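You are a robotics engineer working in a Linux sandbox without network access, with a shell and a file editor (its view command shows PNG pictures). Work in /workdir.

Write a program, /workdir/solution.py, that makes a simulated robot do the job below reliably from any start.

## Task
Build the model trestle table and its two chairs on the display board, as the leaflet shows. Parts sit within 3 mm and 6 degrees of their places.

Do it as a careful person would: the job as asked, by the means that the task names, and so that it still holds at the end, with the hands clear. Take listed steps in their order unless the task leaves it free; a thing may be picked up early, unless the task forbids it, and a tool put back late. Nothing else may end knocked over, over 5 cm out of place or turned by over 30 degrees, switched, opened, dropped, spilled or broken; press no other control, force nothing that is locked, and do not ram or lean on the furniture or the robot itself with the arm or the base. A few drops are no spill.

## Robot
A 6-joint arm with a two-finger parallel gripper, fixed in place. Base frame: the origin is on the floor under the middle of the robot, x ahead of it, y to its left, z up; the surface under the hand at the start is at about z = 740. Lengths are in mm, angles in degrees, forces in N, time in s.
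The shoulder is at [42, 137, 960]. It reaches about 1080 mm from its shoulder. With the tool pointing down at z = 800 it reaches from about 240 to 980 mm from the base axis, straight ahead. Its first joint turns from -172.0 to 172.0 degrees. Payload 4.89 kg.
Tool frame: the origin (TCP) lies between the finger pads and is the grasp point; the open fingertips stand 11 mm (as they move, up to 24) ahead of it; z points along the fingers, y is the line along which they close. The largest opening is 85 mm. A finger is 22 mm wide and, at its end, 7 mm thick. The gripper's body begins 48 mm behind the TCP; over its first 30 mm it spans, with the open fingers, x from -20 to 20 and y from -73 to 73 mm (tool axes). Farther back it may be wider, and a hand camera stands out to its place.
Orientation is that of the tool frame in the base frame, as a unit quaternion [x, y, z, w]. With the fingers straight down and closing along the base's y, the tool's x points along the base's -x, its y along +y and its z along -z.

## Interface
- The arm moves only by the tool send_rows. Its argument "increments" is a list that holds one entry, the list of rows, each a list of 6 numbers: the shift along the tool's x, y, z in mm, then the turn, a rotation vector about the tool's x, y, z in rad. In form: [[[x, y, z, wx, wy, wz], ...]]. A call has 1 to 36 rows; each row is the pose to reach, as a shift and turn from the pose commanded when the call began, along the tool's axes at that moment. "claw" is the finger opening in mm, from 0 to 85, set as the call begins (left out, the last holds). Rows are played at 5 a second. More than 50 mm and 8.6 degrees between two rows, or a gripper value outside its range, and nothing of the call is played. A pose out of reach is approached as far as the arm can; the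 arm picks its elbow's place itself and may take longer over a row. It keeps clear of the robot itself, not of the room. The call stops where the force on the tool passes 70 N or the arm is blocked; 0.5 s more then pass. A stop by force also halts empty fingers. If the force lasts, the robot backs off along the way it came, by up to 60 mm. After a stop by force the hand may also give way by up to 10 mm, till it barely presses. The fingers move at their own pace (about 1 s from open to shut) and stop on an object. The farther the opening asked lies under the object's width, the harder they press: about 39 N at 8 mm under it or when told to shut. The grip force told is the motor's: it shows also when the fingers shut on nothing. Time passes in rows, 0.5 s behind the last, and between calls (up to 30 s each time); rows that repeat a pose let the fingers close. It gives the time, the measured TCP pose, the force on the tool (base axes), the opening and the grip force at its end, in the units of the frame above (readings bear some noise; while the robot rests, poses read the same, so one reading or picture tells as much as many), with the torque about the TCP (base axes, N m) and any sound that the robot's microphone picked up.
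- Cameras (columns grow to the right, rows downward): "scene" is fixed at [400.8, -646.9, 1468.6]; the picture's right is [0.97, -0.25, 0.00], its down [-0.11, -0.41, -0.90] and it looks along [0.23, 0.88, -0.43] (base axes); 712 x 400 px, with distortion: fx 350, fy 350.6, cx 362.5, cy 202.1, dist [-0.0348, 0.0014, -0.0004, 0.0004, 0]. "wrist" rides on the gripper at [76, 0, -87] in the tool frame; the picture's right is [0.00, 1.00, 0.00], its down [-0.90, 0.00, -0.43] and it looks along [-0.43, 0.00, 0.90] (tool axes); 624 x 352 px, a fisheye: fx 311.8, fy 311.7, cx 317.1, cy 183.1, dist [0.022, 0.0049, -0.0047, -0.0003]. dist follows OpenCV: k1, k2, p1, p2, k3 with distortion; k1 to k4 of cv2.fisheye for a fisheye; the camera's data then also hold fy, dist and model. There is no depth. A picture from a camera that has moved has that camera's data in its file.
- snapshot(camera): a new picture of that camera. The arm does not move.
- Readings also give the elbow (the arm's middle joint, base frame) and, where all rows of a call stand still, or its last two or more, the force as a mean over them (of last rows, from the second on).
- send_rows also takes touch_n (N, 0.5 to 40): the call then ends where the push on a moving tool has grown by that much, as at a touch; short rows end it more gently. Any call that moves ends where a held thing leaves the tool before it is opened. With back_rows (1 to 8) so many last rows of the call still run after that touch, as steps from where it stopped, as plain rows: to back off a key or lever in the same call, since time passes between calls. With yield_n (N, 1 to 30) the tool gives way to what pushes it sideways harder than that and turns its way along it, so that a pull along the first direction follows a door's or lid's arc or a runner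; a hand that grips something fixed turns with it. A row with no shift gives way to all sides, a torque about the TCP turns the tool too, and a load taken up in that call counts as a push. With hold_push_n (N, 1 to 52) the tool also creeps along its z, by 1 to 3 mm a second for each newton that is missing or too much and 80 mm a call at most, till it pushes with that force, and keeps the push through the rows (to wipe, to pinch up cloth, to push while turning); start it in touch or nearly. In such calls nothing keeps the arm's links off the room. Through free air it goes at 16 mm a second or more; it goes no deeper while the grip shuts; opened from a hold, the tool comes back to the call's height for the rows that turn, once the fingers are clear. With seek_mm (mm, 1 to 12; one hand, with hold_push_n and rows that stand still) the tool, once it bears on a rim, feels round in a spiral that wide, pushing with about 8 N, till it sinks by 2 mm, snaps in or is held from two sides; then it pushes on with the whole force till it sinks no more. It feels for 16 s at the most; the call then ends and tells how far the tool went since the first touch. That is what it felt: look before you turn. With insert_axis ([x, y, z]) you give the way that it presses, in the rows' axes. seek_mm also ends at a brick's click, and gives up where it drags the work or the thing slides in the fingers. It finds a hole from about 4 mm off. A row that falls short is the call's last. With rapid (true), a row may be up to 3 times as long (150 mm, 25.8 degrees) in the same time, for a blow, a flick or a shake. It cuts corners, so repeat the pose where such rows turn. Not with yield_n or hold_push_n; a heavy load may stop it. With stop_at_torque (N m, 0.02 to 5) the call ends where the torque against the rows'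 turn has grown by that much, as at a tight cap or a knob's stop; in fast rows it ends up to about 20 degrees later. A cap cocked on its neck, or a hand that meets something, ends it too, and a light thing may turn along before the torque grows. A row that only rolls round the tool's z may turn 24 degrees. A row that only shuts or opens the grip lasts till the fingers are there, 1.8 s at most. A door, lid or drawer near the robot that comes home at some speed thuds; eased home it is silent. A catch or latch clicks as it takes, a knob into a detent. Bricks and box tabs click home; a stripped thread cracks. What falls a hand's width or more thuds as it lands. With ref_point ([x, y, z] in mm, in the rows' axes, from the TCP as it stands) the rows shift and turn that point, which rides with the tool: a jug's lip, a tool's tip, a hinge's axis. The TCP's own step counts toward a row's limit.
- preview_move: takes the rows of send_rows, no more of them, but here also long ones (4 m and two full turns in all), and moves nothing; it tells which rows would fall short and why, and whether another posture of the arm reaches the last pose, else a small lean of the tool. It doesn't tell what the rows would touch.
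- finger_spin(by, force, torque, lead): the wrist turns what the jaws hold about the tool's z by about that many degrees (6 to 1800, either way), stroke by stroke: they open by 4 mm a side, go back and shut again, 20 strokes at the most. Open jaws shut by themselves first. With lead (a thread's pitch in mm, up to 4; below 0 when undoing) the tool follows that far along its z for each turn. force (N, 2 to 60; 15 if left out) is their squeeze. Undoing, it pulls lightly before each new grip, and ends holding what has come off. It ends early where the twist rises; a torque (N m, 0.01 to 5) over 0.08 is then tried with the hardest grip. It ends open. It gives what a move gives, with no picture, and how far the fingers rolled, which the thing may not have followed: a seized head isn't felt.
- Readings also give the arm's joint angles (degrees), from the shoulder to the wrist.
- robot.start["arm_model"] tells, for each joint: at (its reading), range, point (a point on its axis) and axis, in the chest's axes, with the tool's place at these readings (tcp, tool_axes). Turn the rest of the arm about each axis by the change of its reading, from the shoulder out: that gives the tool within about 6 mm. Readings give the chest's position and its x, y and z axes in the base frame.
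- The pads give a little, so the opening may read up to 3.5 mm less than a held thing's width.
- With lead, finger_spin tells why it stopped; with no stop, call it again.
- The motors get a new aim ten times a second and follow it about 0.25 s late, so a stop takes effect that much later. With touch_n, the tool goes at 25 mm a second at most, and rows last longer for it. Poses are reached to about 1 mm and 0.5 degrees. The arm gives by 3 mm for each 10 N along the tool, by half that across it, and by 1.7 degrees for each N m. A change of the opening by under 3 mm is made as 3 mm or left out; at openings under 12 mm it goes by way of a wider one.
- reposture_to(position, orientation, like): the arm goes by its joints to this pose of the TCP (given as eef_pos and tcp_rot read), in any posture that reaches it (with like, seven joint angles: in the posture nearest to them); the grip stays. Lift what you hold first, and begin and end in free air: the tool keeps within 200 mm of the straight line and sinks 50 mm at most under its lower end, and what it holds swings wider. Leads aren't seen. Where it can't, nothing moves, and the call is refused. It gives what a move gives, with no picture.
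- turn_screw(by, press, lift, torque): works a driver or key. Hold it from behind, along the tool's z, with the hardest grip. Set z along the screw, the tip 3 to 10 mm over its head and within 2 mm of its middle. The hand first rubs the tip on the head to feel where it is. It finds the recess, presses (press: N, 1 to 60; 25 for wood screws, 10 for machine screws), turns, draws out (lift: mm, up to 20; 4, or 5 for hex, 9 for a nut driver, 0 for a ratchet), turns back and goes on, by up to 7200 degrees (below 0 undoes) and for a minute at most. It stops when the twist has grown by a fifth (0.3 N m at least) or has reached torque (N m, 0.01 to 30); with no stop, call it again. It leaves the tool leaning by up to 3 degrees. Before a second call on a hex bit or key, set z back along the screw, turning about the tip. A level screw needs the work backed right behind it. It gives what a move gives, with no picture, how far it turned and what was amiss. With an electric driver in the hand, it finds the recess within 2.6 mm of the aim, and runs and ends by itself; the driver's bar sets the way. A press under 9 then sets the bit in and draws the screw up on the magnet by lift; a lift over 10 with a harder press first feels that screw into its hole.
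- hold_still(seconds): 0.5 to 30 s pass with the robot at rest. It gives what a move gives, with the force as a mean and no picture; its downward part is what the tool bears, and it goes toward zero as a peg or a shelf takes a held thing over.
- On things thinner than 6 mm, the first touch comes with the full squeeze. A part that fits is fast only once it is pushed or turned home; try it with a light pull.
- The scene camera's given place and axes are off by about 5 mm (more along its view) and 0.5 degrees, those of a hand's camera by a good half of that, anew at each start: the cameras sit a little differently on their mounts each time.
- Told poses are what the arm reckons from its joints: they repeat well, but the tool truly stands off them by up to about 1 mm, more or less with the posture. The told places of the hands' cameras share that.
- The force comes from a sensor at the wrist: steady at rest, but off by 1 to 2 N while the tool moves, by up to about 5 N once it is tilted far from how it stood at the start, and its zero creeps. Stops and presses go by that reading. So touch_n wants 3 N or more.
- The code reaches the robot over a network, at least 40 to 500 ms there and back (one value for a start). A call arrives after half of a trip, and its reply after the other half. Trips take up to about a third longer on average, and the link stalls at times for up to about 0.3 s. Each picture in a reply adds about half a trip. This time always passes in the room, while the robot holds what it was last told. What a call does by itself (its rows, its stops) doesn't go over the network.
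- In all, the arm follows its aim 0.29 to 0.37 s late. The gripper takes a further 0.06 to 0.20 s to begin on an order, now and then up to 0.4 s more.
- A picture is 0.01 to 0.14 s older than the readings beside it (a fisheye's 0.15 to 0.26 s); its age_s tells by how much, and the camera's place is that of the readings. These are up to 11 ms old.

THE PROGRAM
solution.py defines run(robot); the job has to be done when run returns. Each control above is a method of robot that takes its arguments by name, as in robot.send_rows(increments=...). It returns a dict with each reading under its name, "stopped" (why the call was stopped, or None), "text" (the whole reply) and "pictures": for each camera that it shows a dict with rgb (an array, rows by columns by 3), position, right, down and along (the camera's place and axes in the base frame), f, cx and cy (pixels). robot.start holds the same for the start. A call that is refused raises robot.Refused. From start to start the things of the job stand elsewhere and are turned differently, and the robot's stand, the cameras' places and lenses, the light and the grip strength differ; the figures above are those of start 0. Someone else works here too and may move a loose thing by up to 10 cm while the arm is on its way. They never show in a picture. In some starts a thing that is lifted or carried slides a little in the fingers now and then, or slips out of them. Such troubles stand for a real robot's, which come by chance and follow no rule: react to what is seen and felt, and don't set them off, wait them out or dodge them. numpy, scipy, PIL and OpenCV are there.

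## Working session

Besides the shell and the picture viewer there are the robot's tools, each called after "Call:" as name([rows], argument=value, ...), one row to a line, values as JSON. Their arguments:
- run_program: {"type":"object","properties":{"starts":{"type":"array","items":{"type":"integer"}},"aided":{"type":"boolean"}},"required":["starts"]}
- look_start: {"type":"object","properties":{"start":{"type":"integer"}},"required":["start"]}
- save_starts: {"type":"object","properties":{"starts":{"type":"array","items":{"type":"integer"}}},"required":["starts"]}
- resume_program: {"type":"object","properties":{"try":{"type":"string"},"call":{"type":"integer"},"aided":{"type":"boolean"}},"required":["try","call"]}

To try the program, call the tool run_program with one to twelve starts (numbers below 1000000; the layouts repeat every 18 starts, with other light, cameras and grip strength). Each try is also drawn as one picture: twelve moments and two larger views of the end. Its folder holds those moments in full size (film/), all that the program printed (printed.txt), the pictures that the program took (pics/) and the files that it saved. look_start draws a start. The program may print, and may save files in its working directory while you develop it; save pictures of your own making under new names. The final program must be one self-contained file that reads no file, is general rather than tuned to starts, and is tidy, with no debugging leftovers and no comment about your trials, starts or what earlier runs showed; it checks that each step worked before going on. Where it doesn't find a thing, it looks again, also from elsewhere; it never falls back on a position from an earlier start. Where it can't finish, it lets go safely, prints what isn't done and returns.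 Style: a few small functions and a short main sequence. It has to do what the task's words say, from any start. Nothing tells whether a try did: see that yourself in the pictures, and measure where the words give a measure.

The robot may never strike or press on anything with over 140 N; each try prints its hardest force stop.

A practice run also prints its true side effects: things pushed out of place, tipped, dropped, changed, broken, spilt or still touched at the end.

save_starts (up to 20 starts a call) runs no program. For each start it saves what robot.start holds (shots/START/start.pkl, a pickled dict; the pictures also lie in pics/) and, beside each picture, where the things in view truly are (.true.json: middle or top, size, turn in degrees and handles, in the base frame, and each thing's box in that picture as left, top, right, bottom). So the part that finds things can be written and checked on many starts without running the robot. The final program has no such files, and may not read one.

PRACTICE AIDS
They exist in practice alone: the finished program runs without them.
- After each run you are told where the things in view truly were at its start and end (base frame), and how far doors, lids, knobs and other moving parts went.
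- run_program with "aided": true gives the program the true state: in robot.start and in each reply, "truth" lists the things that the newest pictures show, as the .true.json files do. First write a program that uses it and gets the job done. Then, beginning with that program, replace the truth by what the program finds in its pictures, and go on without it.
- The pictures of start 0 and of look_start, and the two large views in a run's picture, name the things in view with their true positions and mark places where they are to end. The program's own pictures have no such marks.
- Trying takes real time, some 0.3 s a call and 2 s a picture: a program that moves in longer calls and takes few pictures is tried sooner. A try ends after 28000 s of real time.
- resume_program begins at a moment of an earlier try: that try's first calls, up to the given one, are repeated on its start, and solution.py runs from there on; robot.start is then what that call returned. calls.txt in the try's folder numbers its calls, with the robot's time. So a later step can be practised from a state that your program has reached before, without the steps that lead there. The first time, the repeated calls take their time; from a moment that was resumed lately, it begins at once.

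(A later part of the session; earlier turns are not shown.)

View /tmp/o.png

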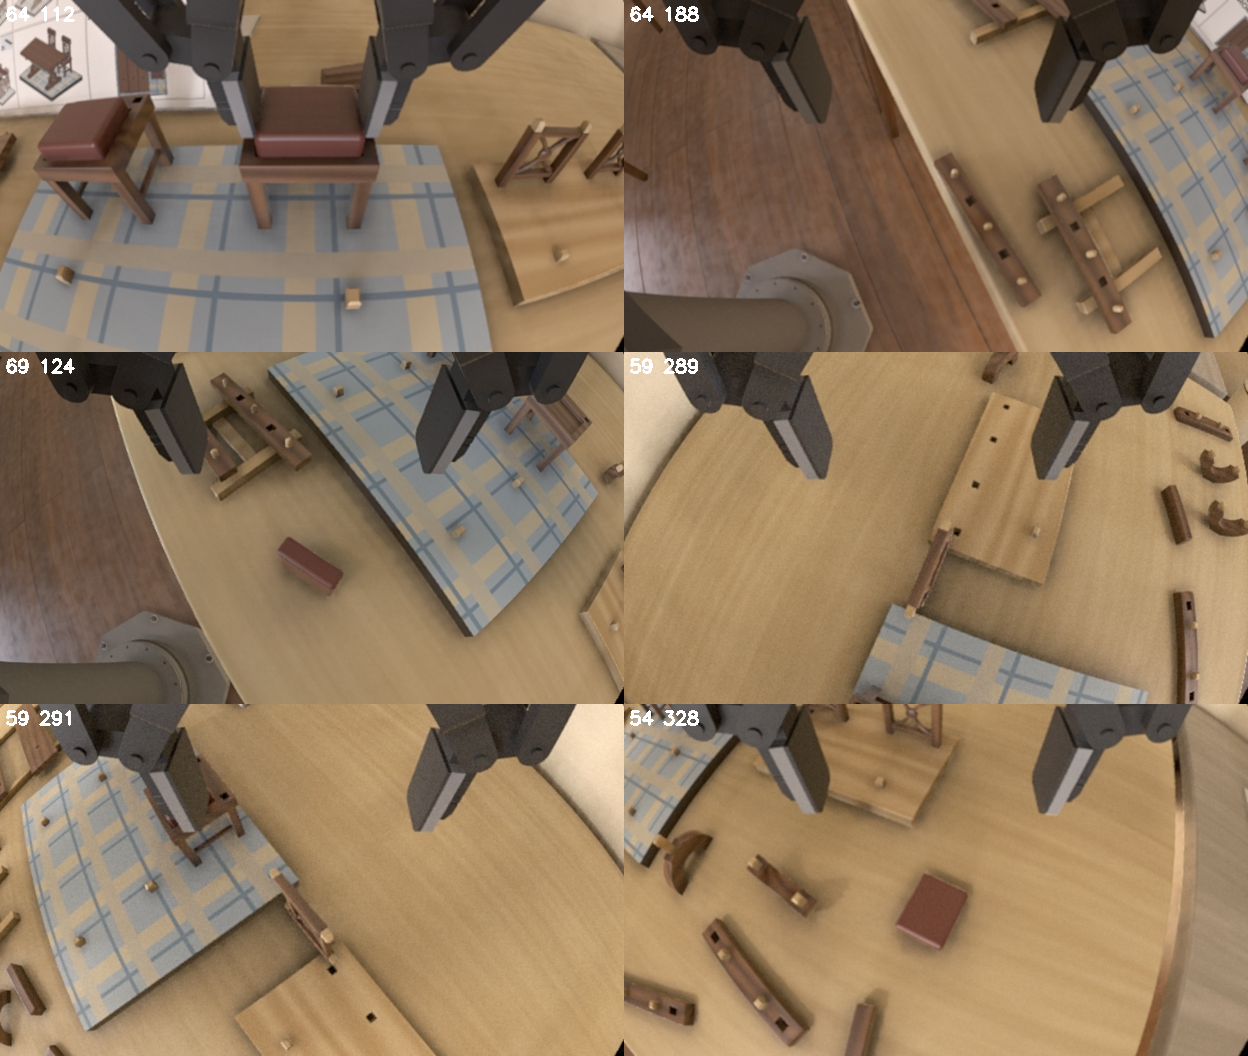

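```bash
cd /workdir && ls && ls src dev && wc -l src/* && cat src/00_head* src/10_geometry* src/20_shapes*
```

```text
dev
pics
runs
shots
solution.py
src
start0
tmp
dev:
all6.sh
cal18.pkl
data.py
dbg.py
e1.py
e2.py
e3.py
ed.py
exp_head.py
explore_head.py
geo.py
held.py
hist.py
inject.py
lg.sh
lib.py
m2.py
m3.py
m4.py
m5.py
measure.py
mk.py
notes.py
parts
pmodels.py
sheet.py
show_run.py
slide.py
slide.sh
slide2.py
slide2r.py
sp.py
t1.py
t10.py
t11.py
t12.py
t13.py
t2.py
t20.py
t21.py
t22.py
t23.py
t24.py
t25.py
t3.py
t4.py
t5.py
t6.py
t7.py
t8.py
t9.py
truth.py

src:
00_head.py
10_geometry.py
20_shapes.py
30_kit.py
40_vision.py
50_arm.py
60_board.py
65_scene.py
67_stray.py
70_plan.py
80_hands.py
90_main.py
    5 src/00_head.py
   78 src/10_geometry.py
  103 src/20_shapes.py
  135 src/30_kit.py
  199 src/40_vision.py
  122 src/50_arm.py
   68 src/60_board.py
  295 src/65_scene.py
   70 src/67_stray.py
  243 src/70_plan.py
  277 src/80_hands.py
  127 src/90_main.py
 1722 total
"""Builds the model trestle table and its two chairs on the display board.

The wrist camera is calibrated on the board, and the parts are found by fitting their shapes to its
pictures. Each part is then gripped, measured in the fingers, lowered into its joint by touch and checked.
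"""
from dataclasses import dataclass, replace
from functools import cached_property, lru_cache
from itertools import chain, islice, product

import cv2
import numpy as np
from numpy.linalg import inv
from scipy.ndimage import gaussian_filter1d, map_coordinates
from scipy.spatial.transform import Rotation

X, Y, Z = np.eye(3)


class Trouble(Exception):
    """The job can't go on."""


# ---------------------------------------------------------------- poses (4 x 4, mm)

def shift(x=0.0, y=0.0, z=0.0):
    pose = np.eye(4)
    pose[:3, 3] = x, y, z
    return pose


def turn(axis, degrees):
    return twist(np.r_[0, 0, 0, np.radians(degrees) * np.asarray(axis)])


def twist(vector):
    """The pose for a shift and a rotation vector."""
    pose = shift(*vector[:3])
    pose[:3, :3] = cv2.Rodrigues(np.array(vector[3:], float))[0]
    return pose


def untwist(pose):
    return np.r_[pose[:3, 3], Rotation.from_matrix(pose[:3, :3]).as_rotvec()]


def apply(pose, points):
    return np.asarray(points, float) @ pose[:3, :3].T + pose[:3, 3]


def grid(low, high, cell, z=0.0):
    """Rows of points over a level rectangle."""
    x, y = np.meshgrid(np.arange(low[0], high[0], cell), np.arange(low[1], high[1], cell))
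    return np.stack([x, y, np.full(x.shape, z)], -1)


def unit(vectors):
    return vectors / (np.linalg.norm(vectors, axis=-1, keepdims=True) + 1e-12)


def gap(a, b):
    """Distance (mm) and angle (degrees) between two poses."""
    step = untwist(inv(a) @ b)
    return np.linalg.norm(step[:3]), np.degrees(np.linalg.norm(step[3:]))


def between(a, b, step):
    """Poses along the straight way from a to b, at most a step and 8 degrees apart; b is the last."""
    distance, angle = gap(a, b)
    count = max(1, int(np.ceil(max(distance / step, angle / 8))))
    return [a @ twist(untwist(inv(a) @ b) * (k + 1) / count) for k in range(count)]


def heading(vector):
    return np.degrees(np.arctan2(vector[1], vector[0]))


def tilt(pose):
    """How far the pose's z leans from the vertical (degrees)."""
    return np.degrees(np.arccos(np.clip(pose[2, 2], -1, 1)))


def wrap(degrees):
    return (degrees + 180) % 360 - 180


# ---------------------------------------------------------------- shapes

BENCH, WOOD, PALE, HOLE, CLOTH, LINE, SOCKET, RIM, HAND = range(9)
BRIGHTNESS = np.array([1.0, 0.45, 1.0, 0.12, 1.0, 0.65, 0.1, 0.25, np.nan])


def ring(x, y, z, wide, deep, sides=4):
    """The corners of a level rectangle, or of a regular polygon."""
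    angles = (np.arange(sides) + 0.5) * 2 * np.pi / sides
    reach = 0.5 / (np.cos(np.pi / 4) if sides == 4 else 1)
    return np.c_[x + wide * reach * np.cos(angles), y + deep * reach * np.sin(angles), np.full(sides, z)]


def block(x, y, z, wide, deep, high, tone=WOOD, sides=4, bevel=0.0):
    """A list of convex solids, each as two rings of corners and a tone; the top may be bevelled."""
    neck = ring(x, y, z + high - 1.5 * bevel, wide, deep, sides)
    solids = [(ring(x, y, z, wide, deep, sides), neck, tone)]
    if bevel:
        solids.append((neck, ring(x, y, z + high, wide - 2 * bevel, deep - 2 * bevel, sides), tone))
    return solids


def patch(x, y, z, wide, deep, tone=HOLE, sides=4):
    """A hole's mouth or a printed line on a level face."""
    return block(x, y, z - 0.02, wide, deep, 0.04, tone, sides)


def slab(outline, thick):
    """A convex outline in x and z, drawn out along y."""
    x, z = np.transpose(outline)
    return [(np.c_[x, 0 * x - thick / 2, z], np.c_[x, 0 * x + thick / 2, z], WOOD)]


def arch(z, inner, outer, thick, way):
    """Half a ring about height z; it bulges upward (way 1) or downward (way -1)."""
    rays = [np.array([np.cos(a), way * np.sin(a)]) for a in np.linspace(0, np.pi, 11)]
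    return [solid for a, b in zip(rays, rays[1:])
            for solid in slab(np.array([a * inner, a * outer, b * outer, b * inner]) + [0, z], thick)]


class Shape:
    """A union of convex solids, with points spread along their edges."""

    def __init__(self, solids, pitch=2.0):
        self.tones = np.array([tone for _, _, tone in solids])
        self.corners = np.vstack([np.vstack(solid[:2]) for solid in solids])
        self.low, self.high = self.corners.min(0), self.corners.max(0)
        self.middle = (self.low + self.high) / 2
        self.rings = [np.vstack(solid[:2]) for solid in solids]
        self.planes = np.tile([0.0, 0, 0, 1e3], (len(solids), 2 + max(len(s[0]) for s in solids), 1))
        marks = []
        for planes, (a, b, _) in zip(self.planes, solids):
            a2, b2, centre = np.roll(a, -1, 0), np.roll(b, -1, 0), (a + b).mean(0) / 2
            normals = unit(np.vstack([np.cross(a2 - a, b - a), np.cross(a[1] - a[0], a[2] - a[0]),
                                      np.cross(b[1] - b[0], b[2] - b[0])]))
            anchors = np.vstack([a, a[0], b[0]])
            normals *= np.sign(np.sum(normals * (anchors - centre), 1))[:, None]
            planes[:len(normals)] = np.c_[normals, np.sum(normals * anchors, 1)]
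            for i in range(len(a)):
                edges = [(a[i], a2[i], normals[i], normals[-2]), (b[i], b2[i], normals[i], normals[-1]),
                         (a[i], b[i], normals[i], normals[(i - 1) % len(a)])]
                for p, q, left, right in edges if abs(a - b).max() > 0.1 else [(a[i], a2[i], *normals[-2:])]:
                    length = np.linalg.norm(q - p)
                    count = int(length / max(pitch, length / 40) + 0.5)
                    marks += [(p + (q - p) * (k + 1) / (count + 1), (q - p) / length, left, right) for k in range(count)]
        self.points, self.tangents, self.left, self.right = np.transpose(marks, (1, 0, 2))
        self.hubs = np.array([r.mean(0) for r in self.rings])
        self.radii = np.array([np.linalg.norm(r - hub, axis=1).max() for r, hub in zip(self.rings, self.hubs)])

    def distance(self, points):
        """About how far the points lie outside each solid (below zero: inside)."""
        return (np.einsum('spk,nk->nsp', self.planes[..., :3], points) - self.planes[..., 3]).max(2)

    def cast(self, eye, rays):
        """Range, tone and face normal of what each ray from the eye meets first."""
        depth, tone, normal = np.full(len(rays), np.inf), np.full(len(rays), BENCH), np.zeros((len(rays), 3))
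        hubs = self.hubs - eye
        ray, solid = np.nonzero(np.sum(hubs ** 2, 1) - np.maximum(rays @ hubs.T, 0) ** 2 < self.radii ** 2)
        planes = self.planes[solid]
        slope = np.einsum('npk,nk->np', planes[..., :3], rays[ray]) + 1e-12
        meet = (self.planes[..., 3] - self.planes[..., :3] @ eye)[solid] / slope
        enters = np.where(slope < 0, meet, -np.inf)
        enter, leave = enters.max(1), np.where(slope > 0, meet, np.inf).min(1)
        hits = np.nonzero((enter < leave) & (leave > 0))[0]
        hits = hits[np.argsort(-enter[hits])]
        depth[ray[hits]], tone[ray[hits]] = enter[hits], self.tones[solid[hits]]
        normal[ray[hits]] = planes[hits, enters[hits].argmax(1), :3]
        return depth, tone, normal


def cast(bodies, eye, rays):
    """Like Shape.cast, for a list of (shape, pose)."""
    depth, tone, normal = np.full(len(rays), np.inf), np.full(len(rays), BENCH), np.zeros((len(rays), 3))
    for shape, pose in bodies:
        hub = apply(pose, shape.middle) - eye
        near = np.nonzero(hub @ hub - np.maximum(rays @ hub, 0) ** 2 < np.sum((shape.high - shape.middle) ** 2))[0]
        if len(near):
            d, t, n = shape.cast(apply(inv(pose), eye), rays[near] @ pose[:3, :3])
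            first = d < depth[near]
            depth[near[first]], tone[near[first]], normal[near[first]] = d[first], t[first], n[first] @ pose[:3, :3].T
    return depth, tone, normal
```

```bash
cd /workdir && cat src/30_kit* src/40_vision*
```

```text
# ---------------------------------------------------------------- the kit (origin under each part's middle)

BOTH = (-1, 1)
DECK = 13.8             # the board's thickness
TABLE_Y = -31.6         # the table's long axis on the board; the chairs stand toward +y


def board_shape():
    solids = block(0, 0, 0, 290.2, 220.2, DECK, RIM) + patch(0, 0, DECK, 290.2, 220.2, CLOTH)
    for k in range(-2, 2):
        solids += patch(0, 11.5 + 57.2 * k, DECK + 0.03, 288, 3.4, LINE)
    for k in range(-2, 3):
        for y0, y1 in ((-109, -93), (-78, -36), (-21, 21), (37, 78), (94, 109)):
            solids += patch(13.05 + 58 * k, (y0 + y1) / 2, DECK + 0.03, 3.4, y1 - y0, LINE)
    for side in BOTH:
        solids += [s for x in (34.5, 81.5) for y in (52.4, 95.9) for s in patch(side * x, y, DECK + 0.06, 7.2, 7.2, SOCKET)]
        solids += [s for y in BOTH for s in block(side * 78, TABLE_Y + 42.2 * y, DECK, 6.2, 6.2, 8.5, PALE)]
    return Shape(solids, pitch=3)


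def frame_shape():
    solids = block(0, 0, 46.2, 55.4, 53.4, 7.3) + block(0, -24.4, 53.5, 55.4, 4.6, 3.5) + block(0, 20.45, 53.5, 55.4, 12.5, 3.5)
    for side in BOTH:
        solids += block(side * 24.95, -3.95, 53.5, 5.5, 36.5, 3.5) + patch(side * 22.5, 21.15, 57, 5.8, 5.8)
        solids += block(side * 23.5, -0.65, 20.3, 3, 43.6, 3)
        solids += block(side * 23.5, -22.4, 0, 7, 7, 46.3) + block(side * 23.5, 21.1, 0, 7, 7, 46.3)
    return Shape(solids)


def seat_shape():
    rings = [ring(0, 0, z, 42.6 - 2 * inset, 34.6 - 2 * inset) for z, inset in ((0, 2), (2, 0), (11.8, 0), (13.8, 2))]
    return Shape([(a, b, WOOD) for a, b in zip(rings, rings[1:])])


def splat_shape():
    solids = block(0, 0, 53.2, 45, 4.5, 4.3) + block(0, 0, 16.2, 45, 4.5, 4.3) + block(0, 0, 33, 8, 5, 8)
    for side in BOTH:
        solids += block(side * 22.5, 0, 0, 5.2, 5.2, 8, PALE) + block(side * 22.5, 0, 8, 6.75, 6.65, 49.5)
        solids += block(side * 22.5, 0, 57.5, 5.2, 5.2, 7.5, PALE, bevel=1)
    return Shape(solids)


def holes(xs, z, wide, deep, sides=4):
    return [solid for x in xs for solid in patch(x, 0, z, wide, deep, sides=sides)]


def foot_shape():
    solids = slab([(-55.8, 0), (55.8, 0), (55.8, 8.6), (52.4, 12), (-52.4, 12), (-55.8, 8.6)], 17.4)
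    for side in BOTH:
        solids += patch(side * 42.2, 0, 12, 6.7, 6.7) + patch(side * 42.2, 0, 0, 6.7, 6.7)
        solids += block(side * 23, 0, 12, 6.2, 6.2, 8, PALE, bevel=1)
    return Shape(solids)


def lower_shape():
    return Shape(arch(0, 16.4, 29.7, 13.7, 1) + block(0, 0, 20, 20, 13.7, 9.8) + block(0, 0, 29.8, 8.2, 6.2, 22, PALE, bevel=1))


def upper_shape():
    tenons = [s for side in BOTH for s in block(side * 23, 0, 29.7, 6.1, 6.1, 8, PALE, bevel=1)]
    return Shape(arch(29.7, 16.2, 29.8, 13.7, -1) + block(0, 0, 0, 21, 13.7, 8) + tenons)


def bearer_shape():
    dowels = [s for k in (-1, 0, 1) for s in block(k * 46.2, 0, 8.9, 5.4, 5.4, 8.2, PALE, 8, bevel=1.2)]
    return Shape(block(0, 0, 0, 127.8, 15.9, 8.9) + dowels + holes((-23, 23), 8.9, 6.5, 6.5) + holes((-23, 23), 0, 6.5, 6.5))


def bar_shape(length, width, hole, sides):
    return Shape(block(0, 0, 0, length, width, 8.9) + holes((-78, 78), 8.9, *hole, sides))


BOARD = board_shape()
LEAFLET = Shape([s for k in range(9) for s in block(0, 100 + 4 * k, 30 * k, 430, 200 - 21 * k, 30, CLOTH)], pitch=20)
SHAPES = {
    'frame': frame_shape(),
    'seat': seat_shape(),
    'splat': splat_shape(),
    'crest': Shape(block(0, 0, 0, 58.4, 10.3, 16.3) + holes((-22.5, 22.5), 0, 5.8, 5.8)),
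    'foot': foot_shape(),
    'lower': lower_shape(),
    'stretcher': bar_shape(207.2, 17.8, (6.6, 8.6), 4),
    'upper': upper_shape(),
    'bearer': bearer_shape(),
    'plank': bar_shape(260, 44.4, (5.8, 5.8), 8),
}

# The ways in which each kind can lie, with how unusual they are.
UPRIGHT, UPSIDE_DOWN = [(np.eye(4), 0.0)], [(turn(X, 180), 0.15)]
ON_SIDE, ON_PEGS = ([(turn(X, angle * side), oddness) for side in BOTH] for angle, oddness in ((90, 0.1), (129, 0.2)))
RESTS = {
    'frame': UPRIGHT + ON_SIDE + UPSIDE_DOWN + [(turn(Y, 90 * side), 0.1) for side in BOTH],
    'seat': UPRIGHT,
    'splat': UPRIGHT + ON_SIDE,
    'crest': UPRIGHT + ON_SIDE + UPSIDE_DOWN,
    'foot': UPRIGHT + ON_SIDE + ON_PEGS,
    'lower': UPRIGHT + ON_SIDE,
    'stretcher': UPRIGHT + ON_SIDE[:1],
    'upper': UPRIGHT + ON_SIDE + UPSIDE_DOWN + [(turn(Y, 16 * side), 0.1) for side in BOTH],
    'bearer': UPRIGHT + ON_SIDE + ON_PEGS,
    'plank': UPRIGHT,
}
LEVELS = {kind: (0, 4) if kind == 'splat' else (0, 12) for kind in SHAPES}     # on the bench, or in a jig or rack
# Turns that leave a part's outline much the same, so that only its holes and pegs tell them apart.
LOOKALIKES = {kind: [shift(z=z) @ turn(X, 90 * k) @ shift(z=-z) for k in (1, 2, 3)]
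              for kind, z in (('crest', 8.15), ('foot', 6), ('bearer', 4.45))}
LOOKALIKES.update(frame=[turn(Z, 90 * k) for k in (1, 2, 3)], seat=[turn(Z, 90)])
BARS = ('foot', 'stretcher', 'bearer')      # these fall upright when they are tipped far enough
TWO_FACED = ('seat', 'stretcher', 'plank')      # these are the same either side up
COUNTS = {kind: {'stretcher': 1, 'plank': 3}.get(kind, 2) for kind in SHAPES}

# How far each kind sinks over its pegs, or into its holes.
SINK = {'frame': 5.0, 'seat': 3.5, 'splat': 8.0, 'crest': 7.5, 'foot': 8.5,
        'lower': 8.0, 'stretcher': 22.0, 'upper': 13.6, 'bearer': 8.0, 'plank': 8.5}


def along(stations, z, deep, high):
    return [(1, (x, 0, z), (24, deep, high), abs(x) / 20) for x in np.unique(np.outer(stations, BOTH))]


# Boxes by which each kind can be gripped: the axis along which the fingers close, middle, size and a cost.
HANDLES = {
    'frame': [(0, (0, 0, 51.6), (55.4, 53.4, 10.8), 0), (1, (0, 0, 51.6), (55.4, 53.4, 10.8), 0.7)],
    'seat': [(0, (0, 0, 7), (43, 35, 11), 0.3), (1, (0, 0, 7), (43, 35, 11), 0)],
    'splat': [(0, (0, 0, 43), (51.8, 6.6, 29), 0)],
    'crest': [(0, (0, 0, 8.2), (58.4, 10.3, 16.3), 0), (1, (0, 0, 8.2), (30, 10.3, 16.3), 1)],
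    'foot': along((0, 12, 24, 36), 6, 17.4, 12) + [(2, (0, 0, 6), (16, 17.4, 12), 1)],
    'lower': [(1, (0, 0, 23), (24, 13.7, 13.4), 0), (0, (0, 0, 42), (8.2, 6.2, 18), 2), (0, (0, 0, 4), (59.2, 13.7, 8), 2)],
    'stretcher': along((0, 15, 30, 45), 4.45, 17.8, 8.9) + [(2, (0, 0, 4.45), (24, 17.8, 8.9), 1)],
    'upper': [(1, (0, 0, 8), (30, 13.7, 16), 0), (0, (0, 0, 25), (59.4, 13.7, 9.4), 1)],
    'bearer': along((0, 12, 24, 36, 48), 4.45, 15.9, 8.9) + [(2, (23 * side, 0, 4.45), (16, 15.9, 8.9), 1) for side in BOTH],
    'plank': along((0, 20, 40, 60, 80, 100), 4.45, 44.4, 8.9),
}


# ---------------------------------------------------------------- pictures and edge fitting

MOUNT = shift(76.5, 0, -86.55) @ turn(Y, -25.48) @ turn(Z, 90)   # the wrist camera in the tool frame


def tip_reach(opening):
    """How far the fingertips stand ahead of the TCP."""
    return 24.5 - 57 + np.sqrt(57 ** 2 - (opening / 2 - 5) ** 2)


@lru_cache(maxsize=None)
def hand_shape(opening):
    """The fingers with their links, then the gripper's body, the camera and the wrist, in the tool frame."""
    tip, solids = tip_reach(opening), []
    for side in (-1, 1):
        rings = [ring(0, side * (opening / 2 + out), tip - back, wide, deep) for out, back, wide, deep in
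                 ((3.8, 0, 22, 7.6), (5, 20, 22, 10), (7.5, 37, 24, 15), (10, 37, 39, 20), (16, 46, 39, 32), (17, 56, 39, 32))]
        rings.append(ring(0, side * 38, -85, 39, 68))
        solids += [(rings[k + 1], rings[k], HAND) for k in (0, 1, 3, 4, 5)]
    solids += block(0, 0, -80, 42, 90, 30, HAND) + block(0, 0, -300, 92, 92, 222, HAND, 8)
    solids += block(82, 0, -126, 44, 46, 48, HAND) + block(52, 0, -150, 50, 20, 45, HAND) + block(-45, 0, -130, 30, 46, 48, HAND)
    return Shape(solids + block(0, 0, -300, 124, 124, 115, HAND, 8), pitch=3.5)


class Camera:
    """What is learnt about the wrist camera: its error on its mount, and the bench's colour as it shows it."""

    def __init__(self):
        self.correction, self.tint = np.eye(4), np.array([0.26, -0.42])


class View:
    """A picture from the wrist camera."""

    def __init__(self, picture, opening, camera):
        self.camera, self.wood, self.rgb = camera, None, picture['rgb'].astype(np.float32)
        self.grey = self.rgb @ np.float32([0.45, 0.45, 0.1])
        self.focal = np.array([picture['f'], picture['fy']])
        self.centre = np.array([picture['cx'], picture['cy']])
        self.dist = np.array(picture['dist'])
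        self.told = shift(*picture['position'])
        axes = np.stack([picture['right'], picture['down'], picture['along']], 1)
        self.told[:3, :3] = Rotation.from_matrix(axes).as_matrix()
        self.tool, self.fix = self.told @ inv(MOUNT), np.eye(4)
        self.clear = 1 - self.cover([apply(self.tool, corners) for corners in hand_shape(round(opening)).rings[:10]])
        self.clear = cv2.erode(self.clear, np.ones((7, 7)), borderValue=0)

    @property
    def pose(self):
        return self.fix @ self.told @ self.camera.correction

    @property
    def eye(self):
        return self.pose[:3, 3]

    @cached_property
    def paleness(self):
        """Brightness, weighted so that the dark red wood stands out from shadows on the bench."""
        return self.rgb @ np.float32([-2, 1 + 2 * np.exp(self.camera.tint[0]), 0])

    @cached_property
    def hues(self):
        """How much redder and how much bluer than green each pixel is."""
        logs = np.log(cv2.GaussianBlur(self.rgb, (0, 0), 0.7) + 4)
        return logs[..., ::2] - logs[..., 1:2]

    @cached_property
    def roughness(self):
        """The contrast round each pixel."""
        logs = np.log(cv2.GaussianBlur(self.grey, (0, 0), 1) + 8)
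        return cv2.dilate(cv2.morphologyEx(logs, cv2.MORPH_GRADIENT, np.ones((5, 5))), np.ones((7, 7)))

    def cover(self, solids):
        """The pixels covered by convex solids, given by their corners."""
        mask = np.zeros(self.grey.shape, np.uint8)
        for corners in solids:
            lines = corners[:, None, None] + np.linspace(0, 1, 5)[:, None] * (corners - corners[:, None])[:, :, None]
            cv2.fillConvexPoly(mask, cv2.convexHull(np.int32(self.pixels(lines.reshape(-1, 3)))), 1)
        return mask

    def lens(self, local):
        """The pixels of points in the camera's frame."""
        radius = np.hypot(local[..., 0], local[..., 1]) + 1e-9
        angle = np.minimum(np.arctan2(radius, local[..., 2]), 1.5)
        bent = angle * (1 + angle ** 2 * np.polyval(self.dist[::-1], angle ** 2))
        return self.centre + self.focal * local[..., :2] * (bent / radius)[..., None]

    def pixels(self, points):
        return self.lens(apply(inv(self.pose), points))

    def sample(self, image, points):
        """The values of an image at a list or a grid of points."""
        pixels = self.pixels(points if np.ndim(points) == 3 else np.reshape(points, (1, -1, 3))).astype(np.float32)
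        if not pixels.size:
            return np.zeros((0, *image.shape[2:]))
        return cv2.remap(image, pixels, None, cv2.INTER_LINEAR).reshape(np.shape(points)[:-1] + image.shape[2:])

    def sees(self, points):
        """Whether these points are in the picture and clear of the fingers."""
        return self.sample(self.clear, points) > 0


class Edges:
    """Where a shape's edges should show in a view, and how strong an edge the picture has near each."""
    STEP = 0.5

    def __init__(self, view, shape, pose, others, reach):
        points, tangents = apply(pose, shape.points), shape.tangents @ pose[:3, :3].T
        sight = shape.points - apply(inv(pose), view.eye)
        left, right = np.sum(sight * shape.left, 1) < 0, np.sum(sight * shape.right, 1) < 0
        sharp = np.sum(shape.left * shape.right, 1) < 0.75
        keep = np.nonzero(((left != right) | (left & sharp)) & view.sees(points))[0]
        sight = points[keep] - view.eye
        distance = np.linalg.norm(sight, axis=1)
        across = unit(np.cross(tangents[keep], sight))
        wide = distance / view.focal[0] * 2.0
        offsets = np.stack([-wide, 0 * wide - 0.1, 0 * wide + 0.1, wide])[..., None]
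        hits = cast([(shape, pose)] + others, view.eye, unit(sight + offsets * across).reshape(-1, 3))
        depth, tone, normal = (a.reshape(4, len(keep), *a.shape[1:]) for a in hits)
        depth = np.minimum(depth, 1e4)
        step = np.log(BRIGHTNESS[tone[2]] / BRIGHTNESS[tone[1]])
        crease = (tone[1] == WOOD) & (tone[2] == WOOD) & (
            (np.sum(normal[1] * normal[2], 1) < 0.5) | (abs(depth[1] - depth[2]) > 4))
        crease &= (np.sum(normal[0] * normal[1], 1) > 0.9) & (np.sum(normal[2] * normal[3], 1) > 0.9)
        crease |= (tone[1:3].min(0) == BENCH) & (tone[1:3].max(0) == PALE)
        good = ((abs(step) > 0.3) | crease) & (depth[1:3].max(0) > distance - 0.6)
        good &= (tone[0] == tone[1]) & (tone[2] == tone[3])
        self.index = keep[good]
        self.view, self.points, self.tones = view, shape.points[self.index], tone[1:3, good].T
        self.sign = np.where(crease, 0, np.sign(step))[good]
        self.trust = np.where(crease[good] | (self.tones == HOLE).any(1), 0.3, 1.0)
        self.origin = view.pixels(points[self.index])
        self.along = unit(view.pixels(points[self.index] + 0.1 * tangents[self.index]) - self.origin)
        self.normal = self.along[:, ::-1] * [1, -1]
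        self.normal *= np.sign(np.sum(self.normal * (
            view.pixels(points[self.index] + 0.1 * across[good]) - self.origin), 1))[:, None]
        self.search(reach)

    def search(self, reach):
        """Find the few strongest edges of the right sense on each point's normal."""
        steps = np.arange(-reach - 2, reach + 2.01, self.STEP)
        grid = (self.origin[:, None, None] + steps[:, None, None] * self.normal[:, None, None]
                + np.array([-1, 0, 1])[:, None] * self.along[:, None, None])
        grey, pale = (map_coordinates(image, [grid[..., 1], grid[..., 0]], order=1, mode='nearest').mean(2)
                      for image in (self.view.grey, self.view.paleness))
        outline = (self.tones == WOOD).any(1) & (self.trust == 1)
        profile = np.where(outline[:, None], 0.7 * pale, grey)
        slope = gaussian_filter1d(profile, 1.4, order=1, mode='nearest') / self.STEP
        slope = np.where(self.sign[:, None] == 0, abs(slope), slope * self.sign[:, None])
        before, at, after = slope[:, 1:-3], slope[:, 2:-2], slope[:, 3:-1]
        peaks = np.where((at > before) & (at >= after) & (at > 0), at, 0)
        fine = steps[2:-2] + self.STEP * 0.5 * (after - before) / np.maximum(2 * at - before - after, 1e-6)
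        level = gaussian_filter1d(grey, 3.0, mode='nearest')[:, 2:-2] + 15
        best = np.argsort(-peaks, 1)[:, :4]
        self.offsets = np.take_along_axis(np.where(peaks > 0, fine, 0), best, 1)
        contrast = np.take_along_axis(peaks / level, best, 1)
        self.strength = contrast ** 2 / (contrast ** 2 + 0.06 ** 2)

    def moved(self, local):
        """How far the points have moved along their normals, with the shape at this pose to the camera."""
        return np.sum((self.view.lens(apply(local, self.points)) - self.origin) * self.normal, 1)

    def match(self, local, spread):
        """The miss (px) and weight of each point against its likeliest edge."""
        miss = self.offsets - self.moved(local)[:, None]
        weight = self.strength / (1 + (miss / spread) ** 2) ** 2
        best = weight.argmax(1)[:, None]
        return np.take_along_axis(miss, best, 1)[:, 0], np.take_along_axis(weight, best, 1)[:, 0] * self.trust


def solve(edges, locals_of, start, slack, spreads):
    """Robust least squares: the parameters, loosely held at zero, that put the edges on the pictures."""
    values = np.array(start, float)
    for spread in spreads:
        now = locals_of(values)
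        miss, weight = np.hstack([e.match(local, spread) for e, local in zip(edges, now)])
        base = np.hstack([e.moved(local) for e, local in zip(edges, now)])
        slopes = np.stack([np.hstack([e.moved(local) for e, local in zip(edges, locals_of(values + step))]) - base
                           for step in np.eye(len(values)) * 1e-4], 1) / 1e-4
        weight = weight / (1 + spread ** 2)
        stiffness = slopes.T @ (slopes * weight[:, None]) + np.diag(slack ** -2.0)
        values += np.linalg.solve(stiffness, slopes.T @ (weight * miss) - values / slack ** 2)
    return values


def refine(shape, pose, views, slack, others=(), reaches=(8, 3), frame=None):
    """Fit a pose to the views. slack: how far it may shift (mm) and turn (degrees) along the frame's axes."""
    frame = shift(*apply(pose, shape.middle)) if frame is None else frame
    slack, rest = np.array(slack) * np.repeat([1, np.pi / 180], 3), inv(frame) @ pose
    cameras, values = [inv(view.pose) @ frame for view in views], np.zeros(6)
    for reach in reaches:
        edges = [Edges(view, shape, frame @ twist(values) @ rest, list(others), reach) for view in views]
        values = solve(edges, lambda v: [camera @ twist(v) @ rest for camera in cameras], values, slack,
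                       np.geomspace(0.6 * reach, 0.25 * reach, 4))
    pose = frame @ twist(values) @ rest
    weights = np.hstack([e.match(inv(e.view.pose) @ pose, 1.5)[1] for e in edges])
    return pose, weights.sum() / (sum(e.trust.sum() for e in edges) + 5)
```

```bash
cd /workdir && cat src/50_arm* src/60_board* src/67_stray*
```

```text
# ---------------------------------------------------------------- the arm

SHOULDER = np.array([60.0, 0.0, 960.0])   # where the first two joint axes cross
BENCH_Z = 740.0


def pointing(point, yaw, lean=0.0):
    """The tool pointing down, its camera on the near side of the heading yaw, its fingers leaning along it."""
    return shift(*point) @ turn(Z, yaw) @ turn(Y, 180 - lean)


def bearing(point):
    return heading(np.asarray(point)[:2] - SHOULDER[:2])


def wrist_links(tools):
    """The wrist's centre, counted from the shoulder, and the ways along the two links that lead to it."""
    wrist = tools[..., :3, 3] - 242 * tools[..., :3, 2] - SHOULDER
    swing = np.arctan2(wrist[..., 1], wrist[..., 0]) - np.arcsin(np.minimum(1, 134 / np.hypot(wrist[..., 0], wrist[..., 1])))
    side = np.stack([-np.sin(swing), np.cos(swing), 0 * swing], -1)
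    return wrist, unit(np.cross(tools[..., :3, 2], side)), side


def posture(tools):
    """How far the forearm's end is from the shoulder (mm) and how far the last joint is rolled (degrees)."""
    wrist, link, side = wrist_links(tools)
    roll = np.arctan2(np.sum(link * tools[..., :3, 1], -1), -np.sum(link * tools[..., :3, 0], -1))
    return np.linalg.norm(wrist - 134 * side - 100 * link, axis=-1), np.degrees(roll)


def forearm(tool):
    """Points on the underside of the wrist's joints and of the forearm's end."""
    wrist, link, side = wrist_links(tool)
    hubs = SHOULDER + wrist - np.array([(-20, 0), (40, 0), (100, -20), (100, 25), (100, 70), (100, 115), (100, 150)]) @ [link, side]
    return (hubs[:, None] + np.vstack([ring(0, 0, -48, 30, 30, 8), ring(0, 0, -25, 88, 88, 8)])).reshape(-1, 3)


def reachable(tool, limit=808.0):
    stretch, roll = posture(tool)
    return 300 < stretch < limit and abs(roll) < 150


class Arm:
    """Moves the tool through poses in the base frame and keeps the latest readings."""

    def __init__(self, robot):
        self.robot, self.camera, self.offset = robot, Camera(), np.zeros(3)
        self.read(robot.start)

    def read(self, reply):
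        self.reply = reply
        self.pose = shift(*reply['eef_pos'] + self.offset)
        self.pose[:3, :3] = Rotation.from_quat(reply['tcp_rot']).as_matrix()
        self.force, self.width, self.stopped = np.array(reply['wrist_force']), reply['width'], reply['stopped']

    def move(self, *poses, step=40.0, rest=0, **options):
        """Go through the poses in straight lines; tells whether it went all the way."""
        path = [pose for a, b in zip((self.pose, *poses), poses) for pose in between(a, b, step)] + [poses[-1]] * rest
        for first in range(0, len(path), 36):
            rows = [untwist(inv(self.pose) @ pose).tolist() for pose in path[first:first + 36]]
            self.read(self.robot.send_rows(increments=[rows], **options))
            if self.stopped:
                break
        return not self.stopped

    def nudge(self, offset, step=40.0, rest=0, **options):
        """Shift by so much (base axes) from the pose last commanded."""
        count = max(1, int(np.ceil(np.linalg.norm(offset) / step)))
        row = np.r_[np.asarray(offset) @ self.pose[:3, :3], 0, 0, 0]
        rows = [(row * min(k + 1, count) / count).tolist() for k in range(count + rest)]
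        self.read(self.robot.send_rows(increments=[rows], **options))

    def grip(self, opening):
        self.nudge([0, 0, 0], claw=float(opening))

    def travel(self, goal, height, opening=None):
        """Rise to the height, cross over and come down to the goal."""
        rise, fall = (withdrawn(pose, min(pose[2, 3] + 50, height)) for pose in (self.pose, goal))
        way = crossing(self.pose, goal, height)
        if opening and abs(opening - self.width) > 3:
            return self.move(rise, way[0]) and self.move(*way, way[-1], fall, goal, rest=2, claw=float(opening))
        return self.move(rise, way[0], *way, way[-1], fall, goal, rest=2)

    def look(self):
        """Take a picture; it also tells the tool's pose more finely than the readings do."""
        view = View(self.robot.snapshot(camera='wrist')['pictures']['wrist'], self.width, self.camera)
        self.offset = self.offset + view.tool[:3, 3] - self.pose[:3, 3]
        self.pose = view.tool
        return view


def withdrawn(tool, height):
    """The pose lifted to at least this height, and drawn in as far as the arm needs for that."""
    tool = shift(z=max(0, height - tool[2, 3])) @ tool
    inward = shift(*-4 * unit((tool[:3, 3] - SHOULDER) * [1, 1, 0]))
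    for _ in range(80):
        if posture(tool)[0] > 812:
            tool = inward @ tool
    return tool


def crossing(start, goal, height):
    """The way at this height from over one pose to over another, with the wrist turning the free way round."""
    ends = [withdrawn(pose, height) for pose in (start, goal)]
    rolls = [posture(pose)[1] for pose in ends]
    if abs(rolls[0] - rolls[1]) > 120:
        middle = (ends[0][:3, 3] + ends[1][:3, 3]) / 2
        ends.insert(1, withdrawn(pointing(middle, bearing(middle) - 12 - np.mean(rolls)), height))
    return ends[:1] + [withdrawn(pose, 0) for a, b in zip(ends, ends[1:]) for pose in between(a, b, 39)]


def vantage(target, yaw, distance, lean=-12.0):
    """A tool pose that has the target in clear sight, as steeply from above as the arm's reach allows."""
    sight = apply(MOUNT, distance * unit(np.array([0, -0.14, 1])))
    swing = wrap(yaw - bearing(target))
    for k in range(24):
        tool = pointing(target, yaw - (swing - np.clip(swing, -25, 25)) * min(1, k / 12), lean + 2.5 * k) @ shift(*-sight)
        if reachable(tool):
            break
    return withdrawn(tool, 0)


# ---------------------------------------------------------------- the board, and the camera's true mounting

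def board_guesses(view):
    """Poses of blue patches about as large as the board."""
    low, cell = view.eye[:2] - 600, 3
    points = grid(low, low + 1200, cell, BENCH_Z + DECK)
    rgb = cv2.GaussianBlur(view.sample(view.rgb, points), (0, 0), 1)
    blue = view.sees(points) & (rgb[..., 2] > 0.74 * rgb[..., 0]) & (rgb[..., 1] > 40)
    blue = cv2.morphologyEx(np.uint8(blue), cv2.MORPH_CLOSE, np.ones((9, 9)))
    blue = cv2.morphologyEx(blue, cv2.MORPH_OPEN, np.ones((5, 5)))
    for outline in cv2.findContours(blue, cv2.RETR_EXTERNAL, cv2.CHAIN_APPROX_SIMPLE)[0]:
        centre, sides, angle = cv2.minAreaRect(outline)
        if abs(max(sides) * cell - 290) < 45 and abs(min(sides) * cell - 220) < 45:
            place = shift(*low + np.array(centre) * cell, BENCH_Z)
            yield from (place @ turn(Z, angle + 90 * (sides[0] < sides[1]) + flip) for flip in (0, 180))


def spot_board(view):
    fits = [refine(BOARD, guess, [view], (15, 15, 8, 1, 1, 5), reaches=(16, 8, 3)) for guess in board_guesses(view)]
    pose, quality = max(fits, key=lambda fit: fit[1], default=(None, 0))
    return pose if quality > 0.3 else None


def find_board(arm):
    """Look over the bench, ever farther to the sides, till the board shows."""
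    ahead = bearing(arm.pose[:3, 3])
    for swing in (0, 20, 40, 60, -20, -40, -60, 80, -80):
        for radius in (620, 480, 760):
            point = apply(turn(Z, ahead + swing), [radius, 0, 0]) + [*SHOULDER[:2], BENCH_Z]
            arm.travel(vantage(point, ahead + swing, 520), BENCH_Z + 350, 85)
            board = spot_board(arm.look())
            if board is not None:
                return board
    raise Trouble('the display board was not found')


def calibrate(camera, board, views, reaches):
    """Fit the board's pose together with the camera's error on its mount."""
    values = np.r_[untwist(camera.correction), np.zeros(6)]
    slack = np.array([5, 5, 5, 0.01, 0.01, 0.01, 10, 10, 5, 0.002, 0.002, 0.1])
    for reach in reaches:
        edges = [Edges(view, BOARD, board @ twist(values[6:]), [], reach) for view in views]
        values = solve(edges, lambda v: [inv(view.told @ twist(v[:6])) @ board @ twist(v[6:]) for view in views],
                       values, slack, np.geomspace(0.6 * reach, 0.25 * reach, 4))
        camera.correction = twist(values[:6])
    return board @ twist(values[6:])


def circle_board(arm, board):
    """Pictures of the board from several sides."""
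    views, centre = [], apply(board, [0, 0, DECK])
    for swing, lean, distance in ((0, -20, 330), (-80, -25, 270), (-60, 20, 270), (0, 25, 270), (60, 20, 270),
                                  (80, -25, 270), (0, -5, 230)):
        arm.travel(vantage(centre, bearing(centre) + swing, distance, lean), BENCH_Z + 120)
        views.append(arm.look())
    return views


def survey(arm, board, aside=0.0):
    """Overlapping pictures of the bench all round the board."""
    views = []
    for y, xs in ((-170, (-350, -130, 90, 290, 480)), (130, (480, 290, 90, -130, -330))):
        for x in xs:
            arm.travel(vantage(apply(board, [x + aside, y - abs(aside), 0]), heading(board[:3, 1]), 400), BENCH_Z + 230)
            views.append(arm.look())
    return views


# ---------------------------------------------------------------- parts that have fallen and lie anyhow

def unexplained(scene, view):
    """Like Scene.wood, but wood that the known parts account for counts for little."""
    known = view.cover([apply(part.pose, corners) for part in scene.parts for corners in part.shape.rings])
    return scene.wood(view) * np.where(scene.wood(view) < 0, 1.5, 1 - 0.85 * cv2.dilate(known, np.ones((3, 3)))).astype(np.float32)


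def stray_wood(scene, views, low, high):
    """Points over a rectangle of the bench at which the views agree on wood that no known part accounts for."""
    masks, found = [unexplained(scene, view) for view in views], []
    for z in np.arange(2, 140, 4):
        points = apply(scene.board, grid(low, high, VOXEL, z))
        values = np.array([view.sample(mask, points) for view, mask in zip(views, masks)])
        found.append(points[(values.min(0) > -0.2) & ((values > 0.5).sum(0) >= np.maximum(2, (values != 0).sum(0) / 2))])
    return np.vstack(found)


def tumbled(scene, views, spots, kind, count=4000):
    """Poses of any tilt in which a part covers the stray wood; many random ones are jostled, and the best kept."""
    random, shape, masks = np.random.default_rng(0), SHAPES[kind], [unexplained(scene, view) for view in views]
    points, size = interior(kind)[:80] - shape.middle, shape.high - shape.low
    turns = Rotation.random(count, random)
    places = random.choice(spots, count) - turns.apply(random.choice(points, count))

    def worth(places, turns, blur):
        cloud, total = places[:, None] + points @ turns.inv().as_matrix(), 0
        for view, mask in zip(views, masks):
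            area = abs(turns.inv().apply(unit(places - view.eye))) @ (size.prod() / size)
            total += view.sample(cv2.GaussianBlur(mask, (0, 0), blur), cloud).mean(1) * area ** 0.5
        return total - np.maximum(0, BENCH_Z - cloud[..., 2].min(1)) * 5

    for stride in np.geomspace(8, 1, 6):
        scores = worth(places, turns, 0.5 + stride / 4)
        for _ in range(16):
            new_places = places + random.normal(size=places.shape) * stride * 0.6
            new_turns = turns * Rotation.from_rotvec(random.normal(size=places.shape) * stride * 2 / (size.sum() - size))
            new_scores = worth(new_places, new_turns, 0.5 + stride / 4)
            better = new_scores > scores
            places[better], turns[better], scores[better] = new_places[better], new_turns[better], new_scores[better]
        keep = np.argsort(-scores)[:len(scores) // 2]
        places, turns = places[keep], turns[keep]
    poses = []
    for place, rotation in zip(places, turns.as_rotvec()):
        pose = twist(np.r_[place, rotation])
        pose = pose @ turn(X, 180 * (kind in TWO_FACED and tilt(pose) > 90)) @ shift(*-shape.middle)
        poses += [pose] * all(offset(shape, pose, other) > 10 for other in poses)
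    return poses[:20]


def fallen(scene, views, spots):
    """The lacking part that accounts best for these spots of stray wood."""
    fits = []
    for rough in (Part(kind, pose) for kind in scene.lacking() for pose in tumbled(scene, views, spots, kind)):
        others = nearby(scene.bodies(), rough)
        part = Part(rough.kind, *refine(rough.shape, rough.pose, views, (8, 8, 8, 10, 10, 10), others, (10, 6, 3)))
        fits.append((part.score * likeness(scene, part, views, others)[0], part))
    return max(fits, key=lambda fit: fit[0])[1]


def heaps(spots):
    """The spots in groups, the densest first, each with its centre."""
    while len(spots) > 15:
        tries = spots[::1 + len(spots) // 500]
        near = np.linalg.norm(tries[:, None] - spots, axis=2)
        densest = (near < 20).sum(1).argmax()
        yield tries[densest], spots[near[densest] < 70]
        spots = spots[near[densest] >= 70]
```

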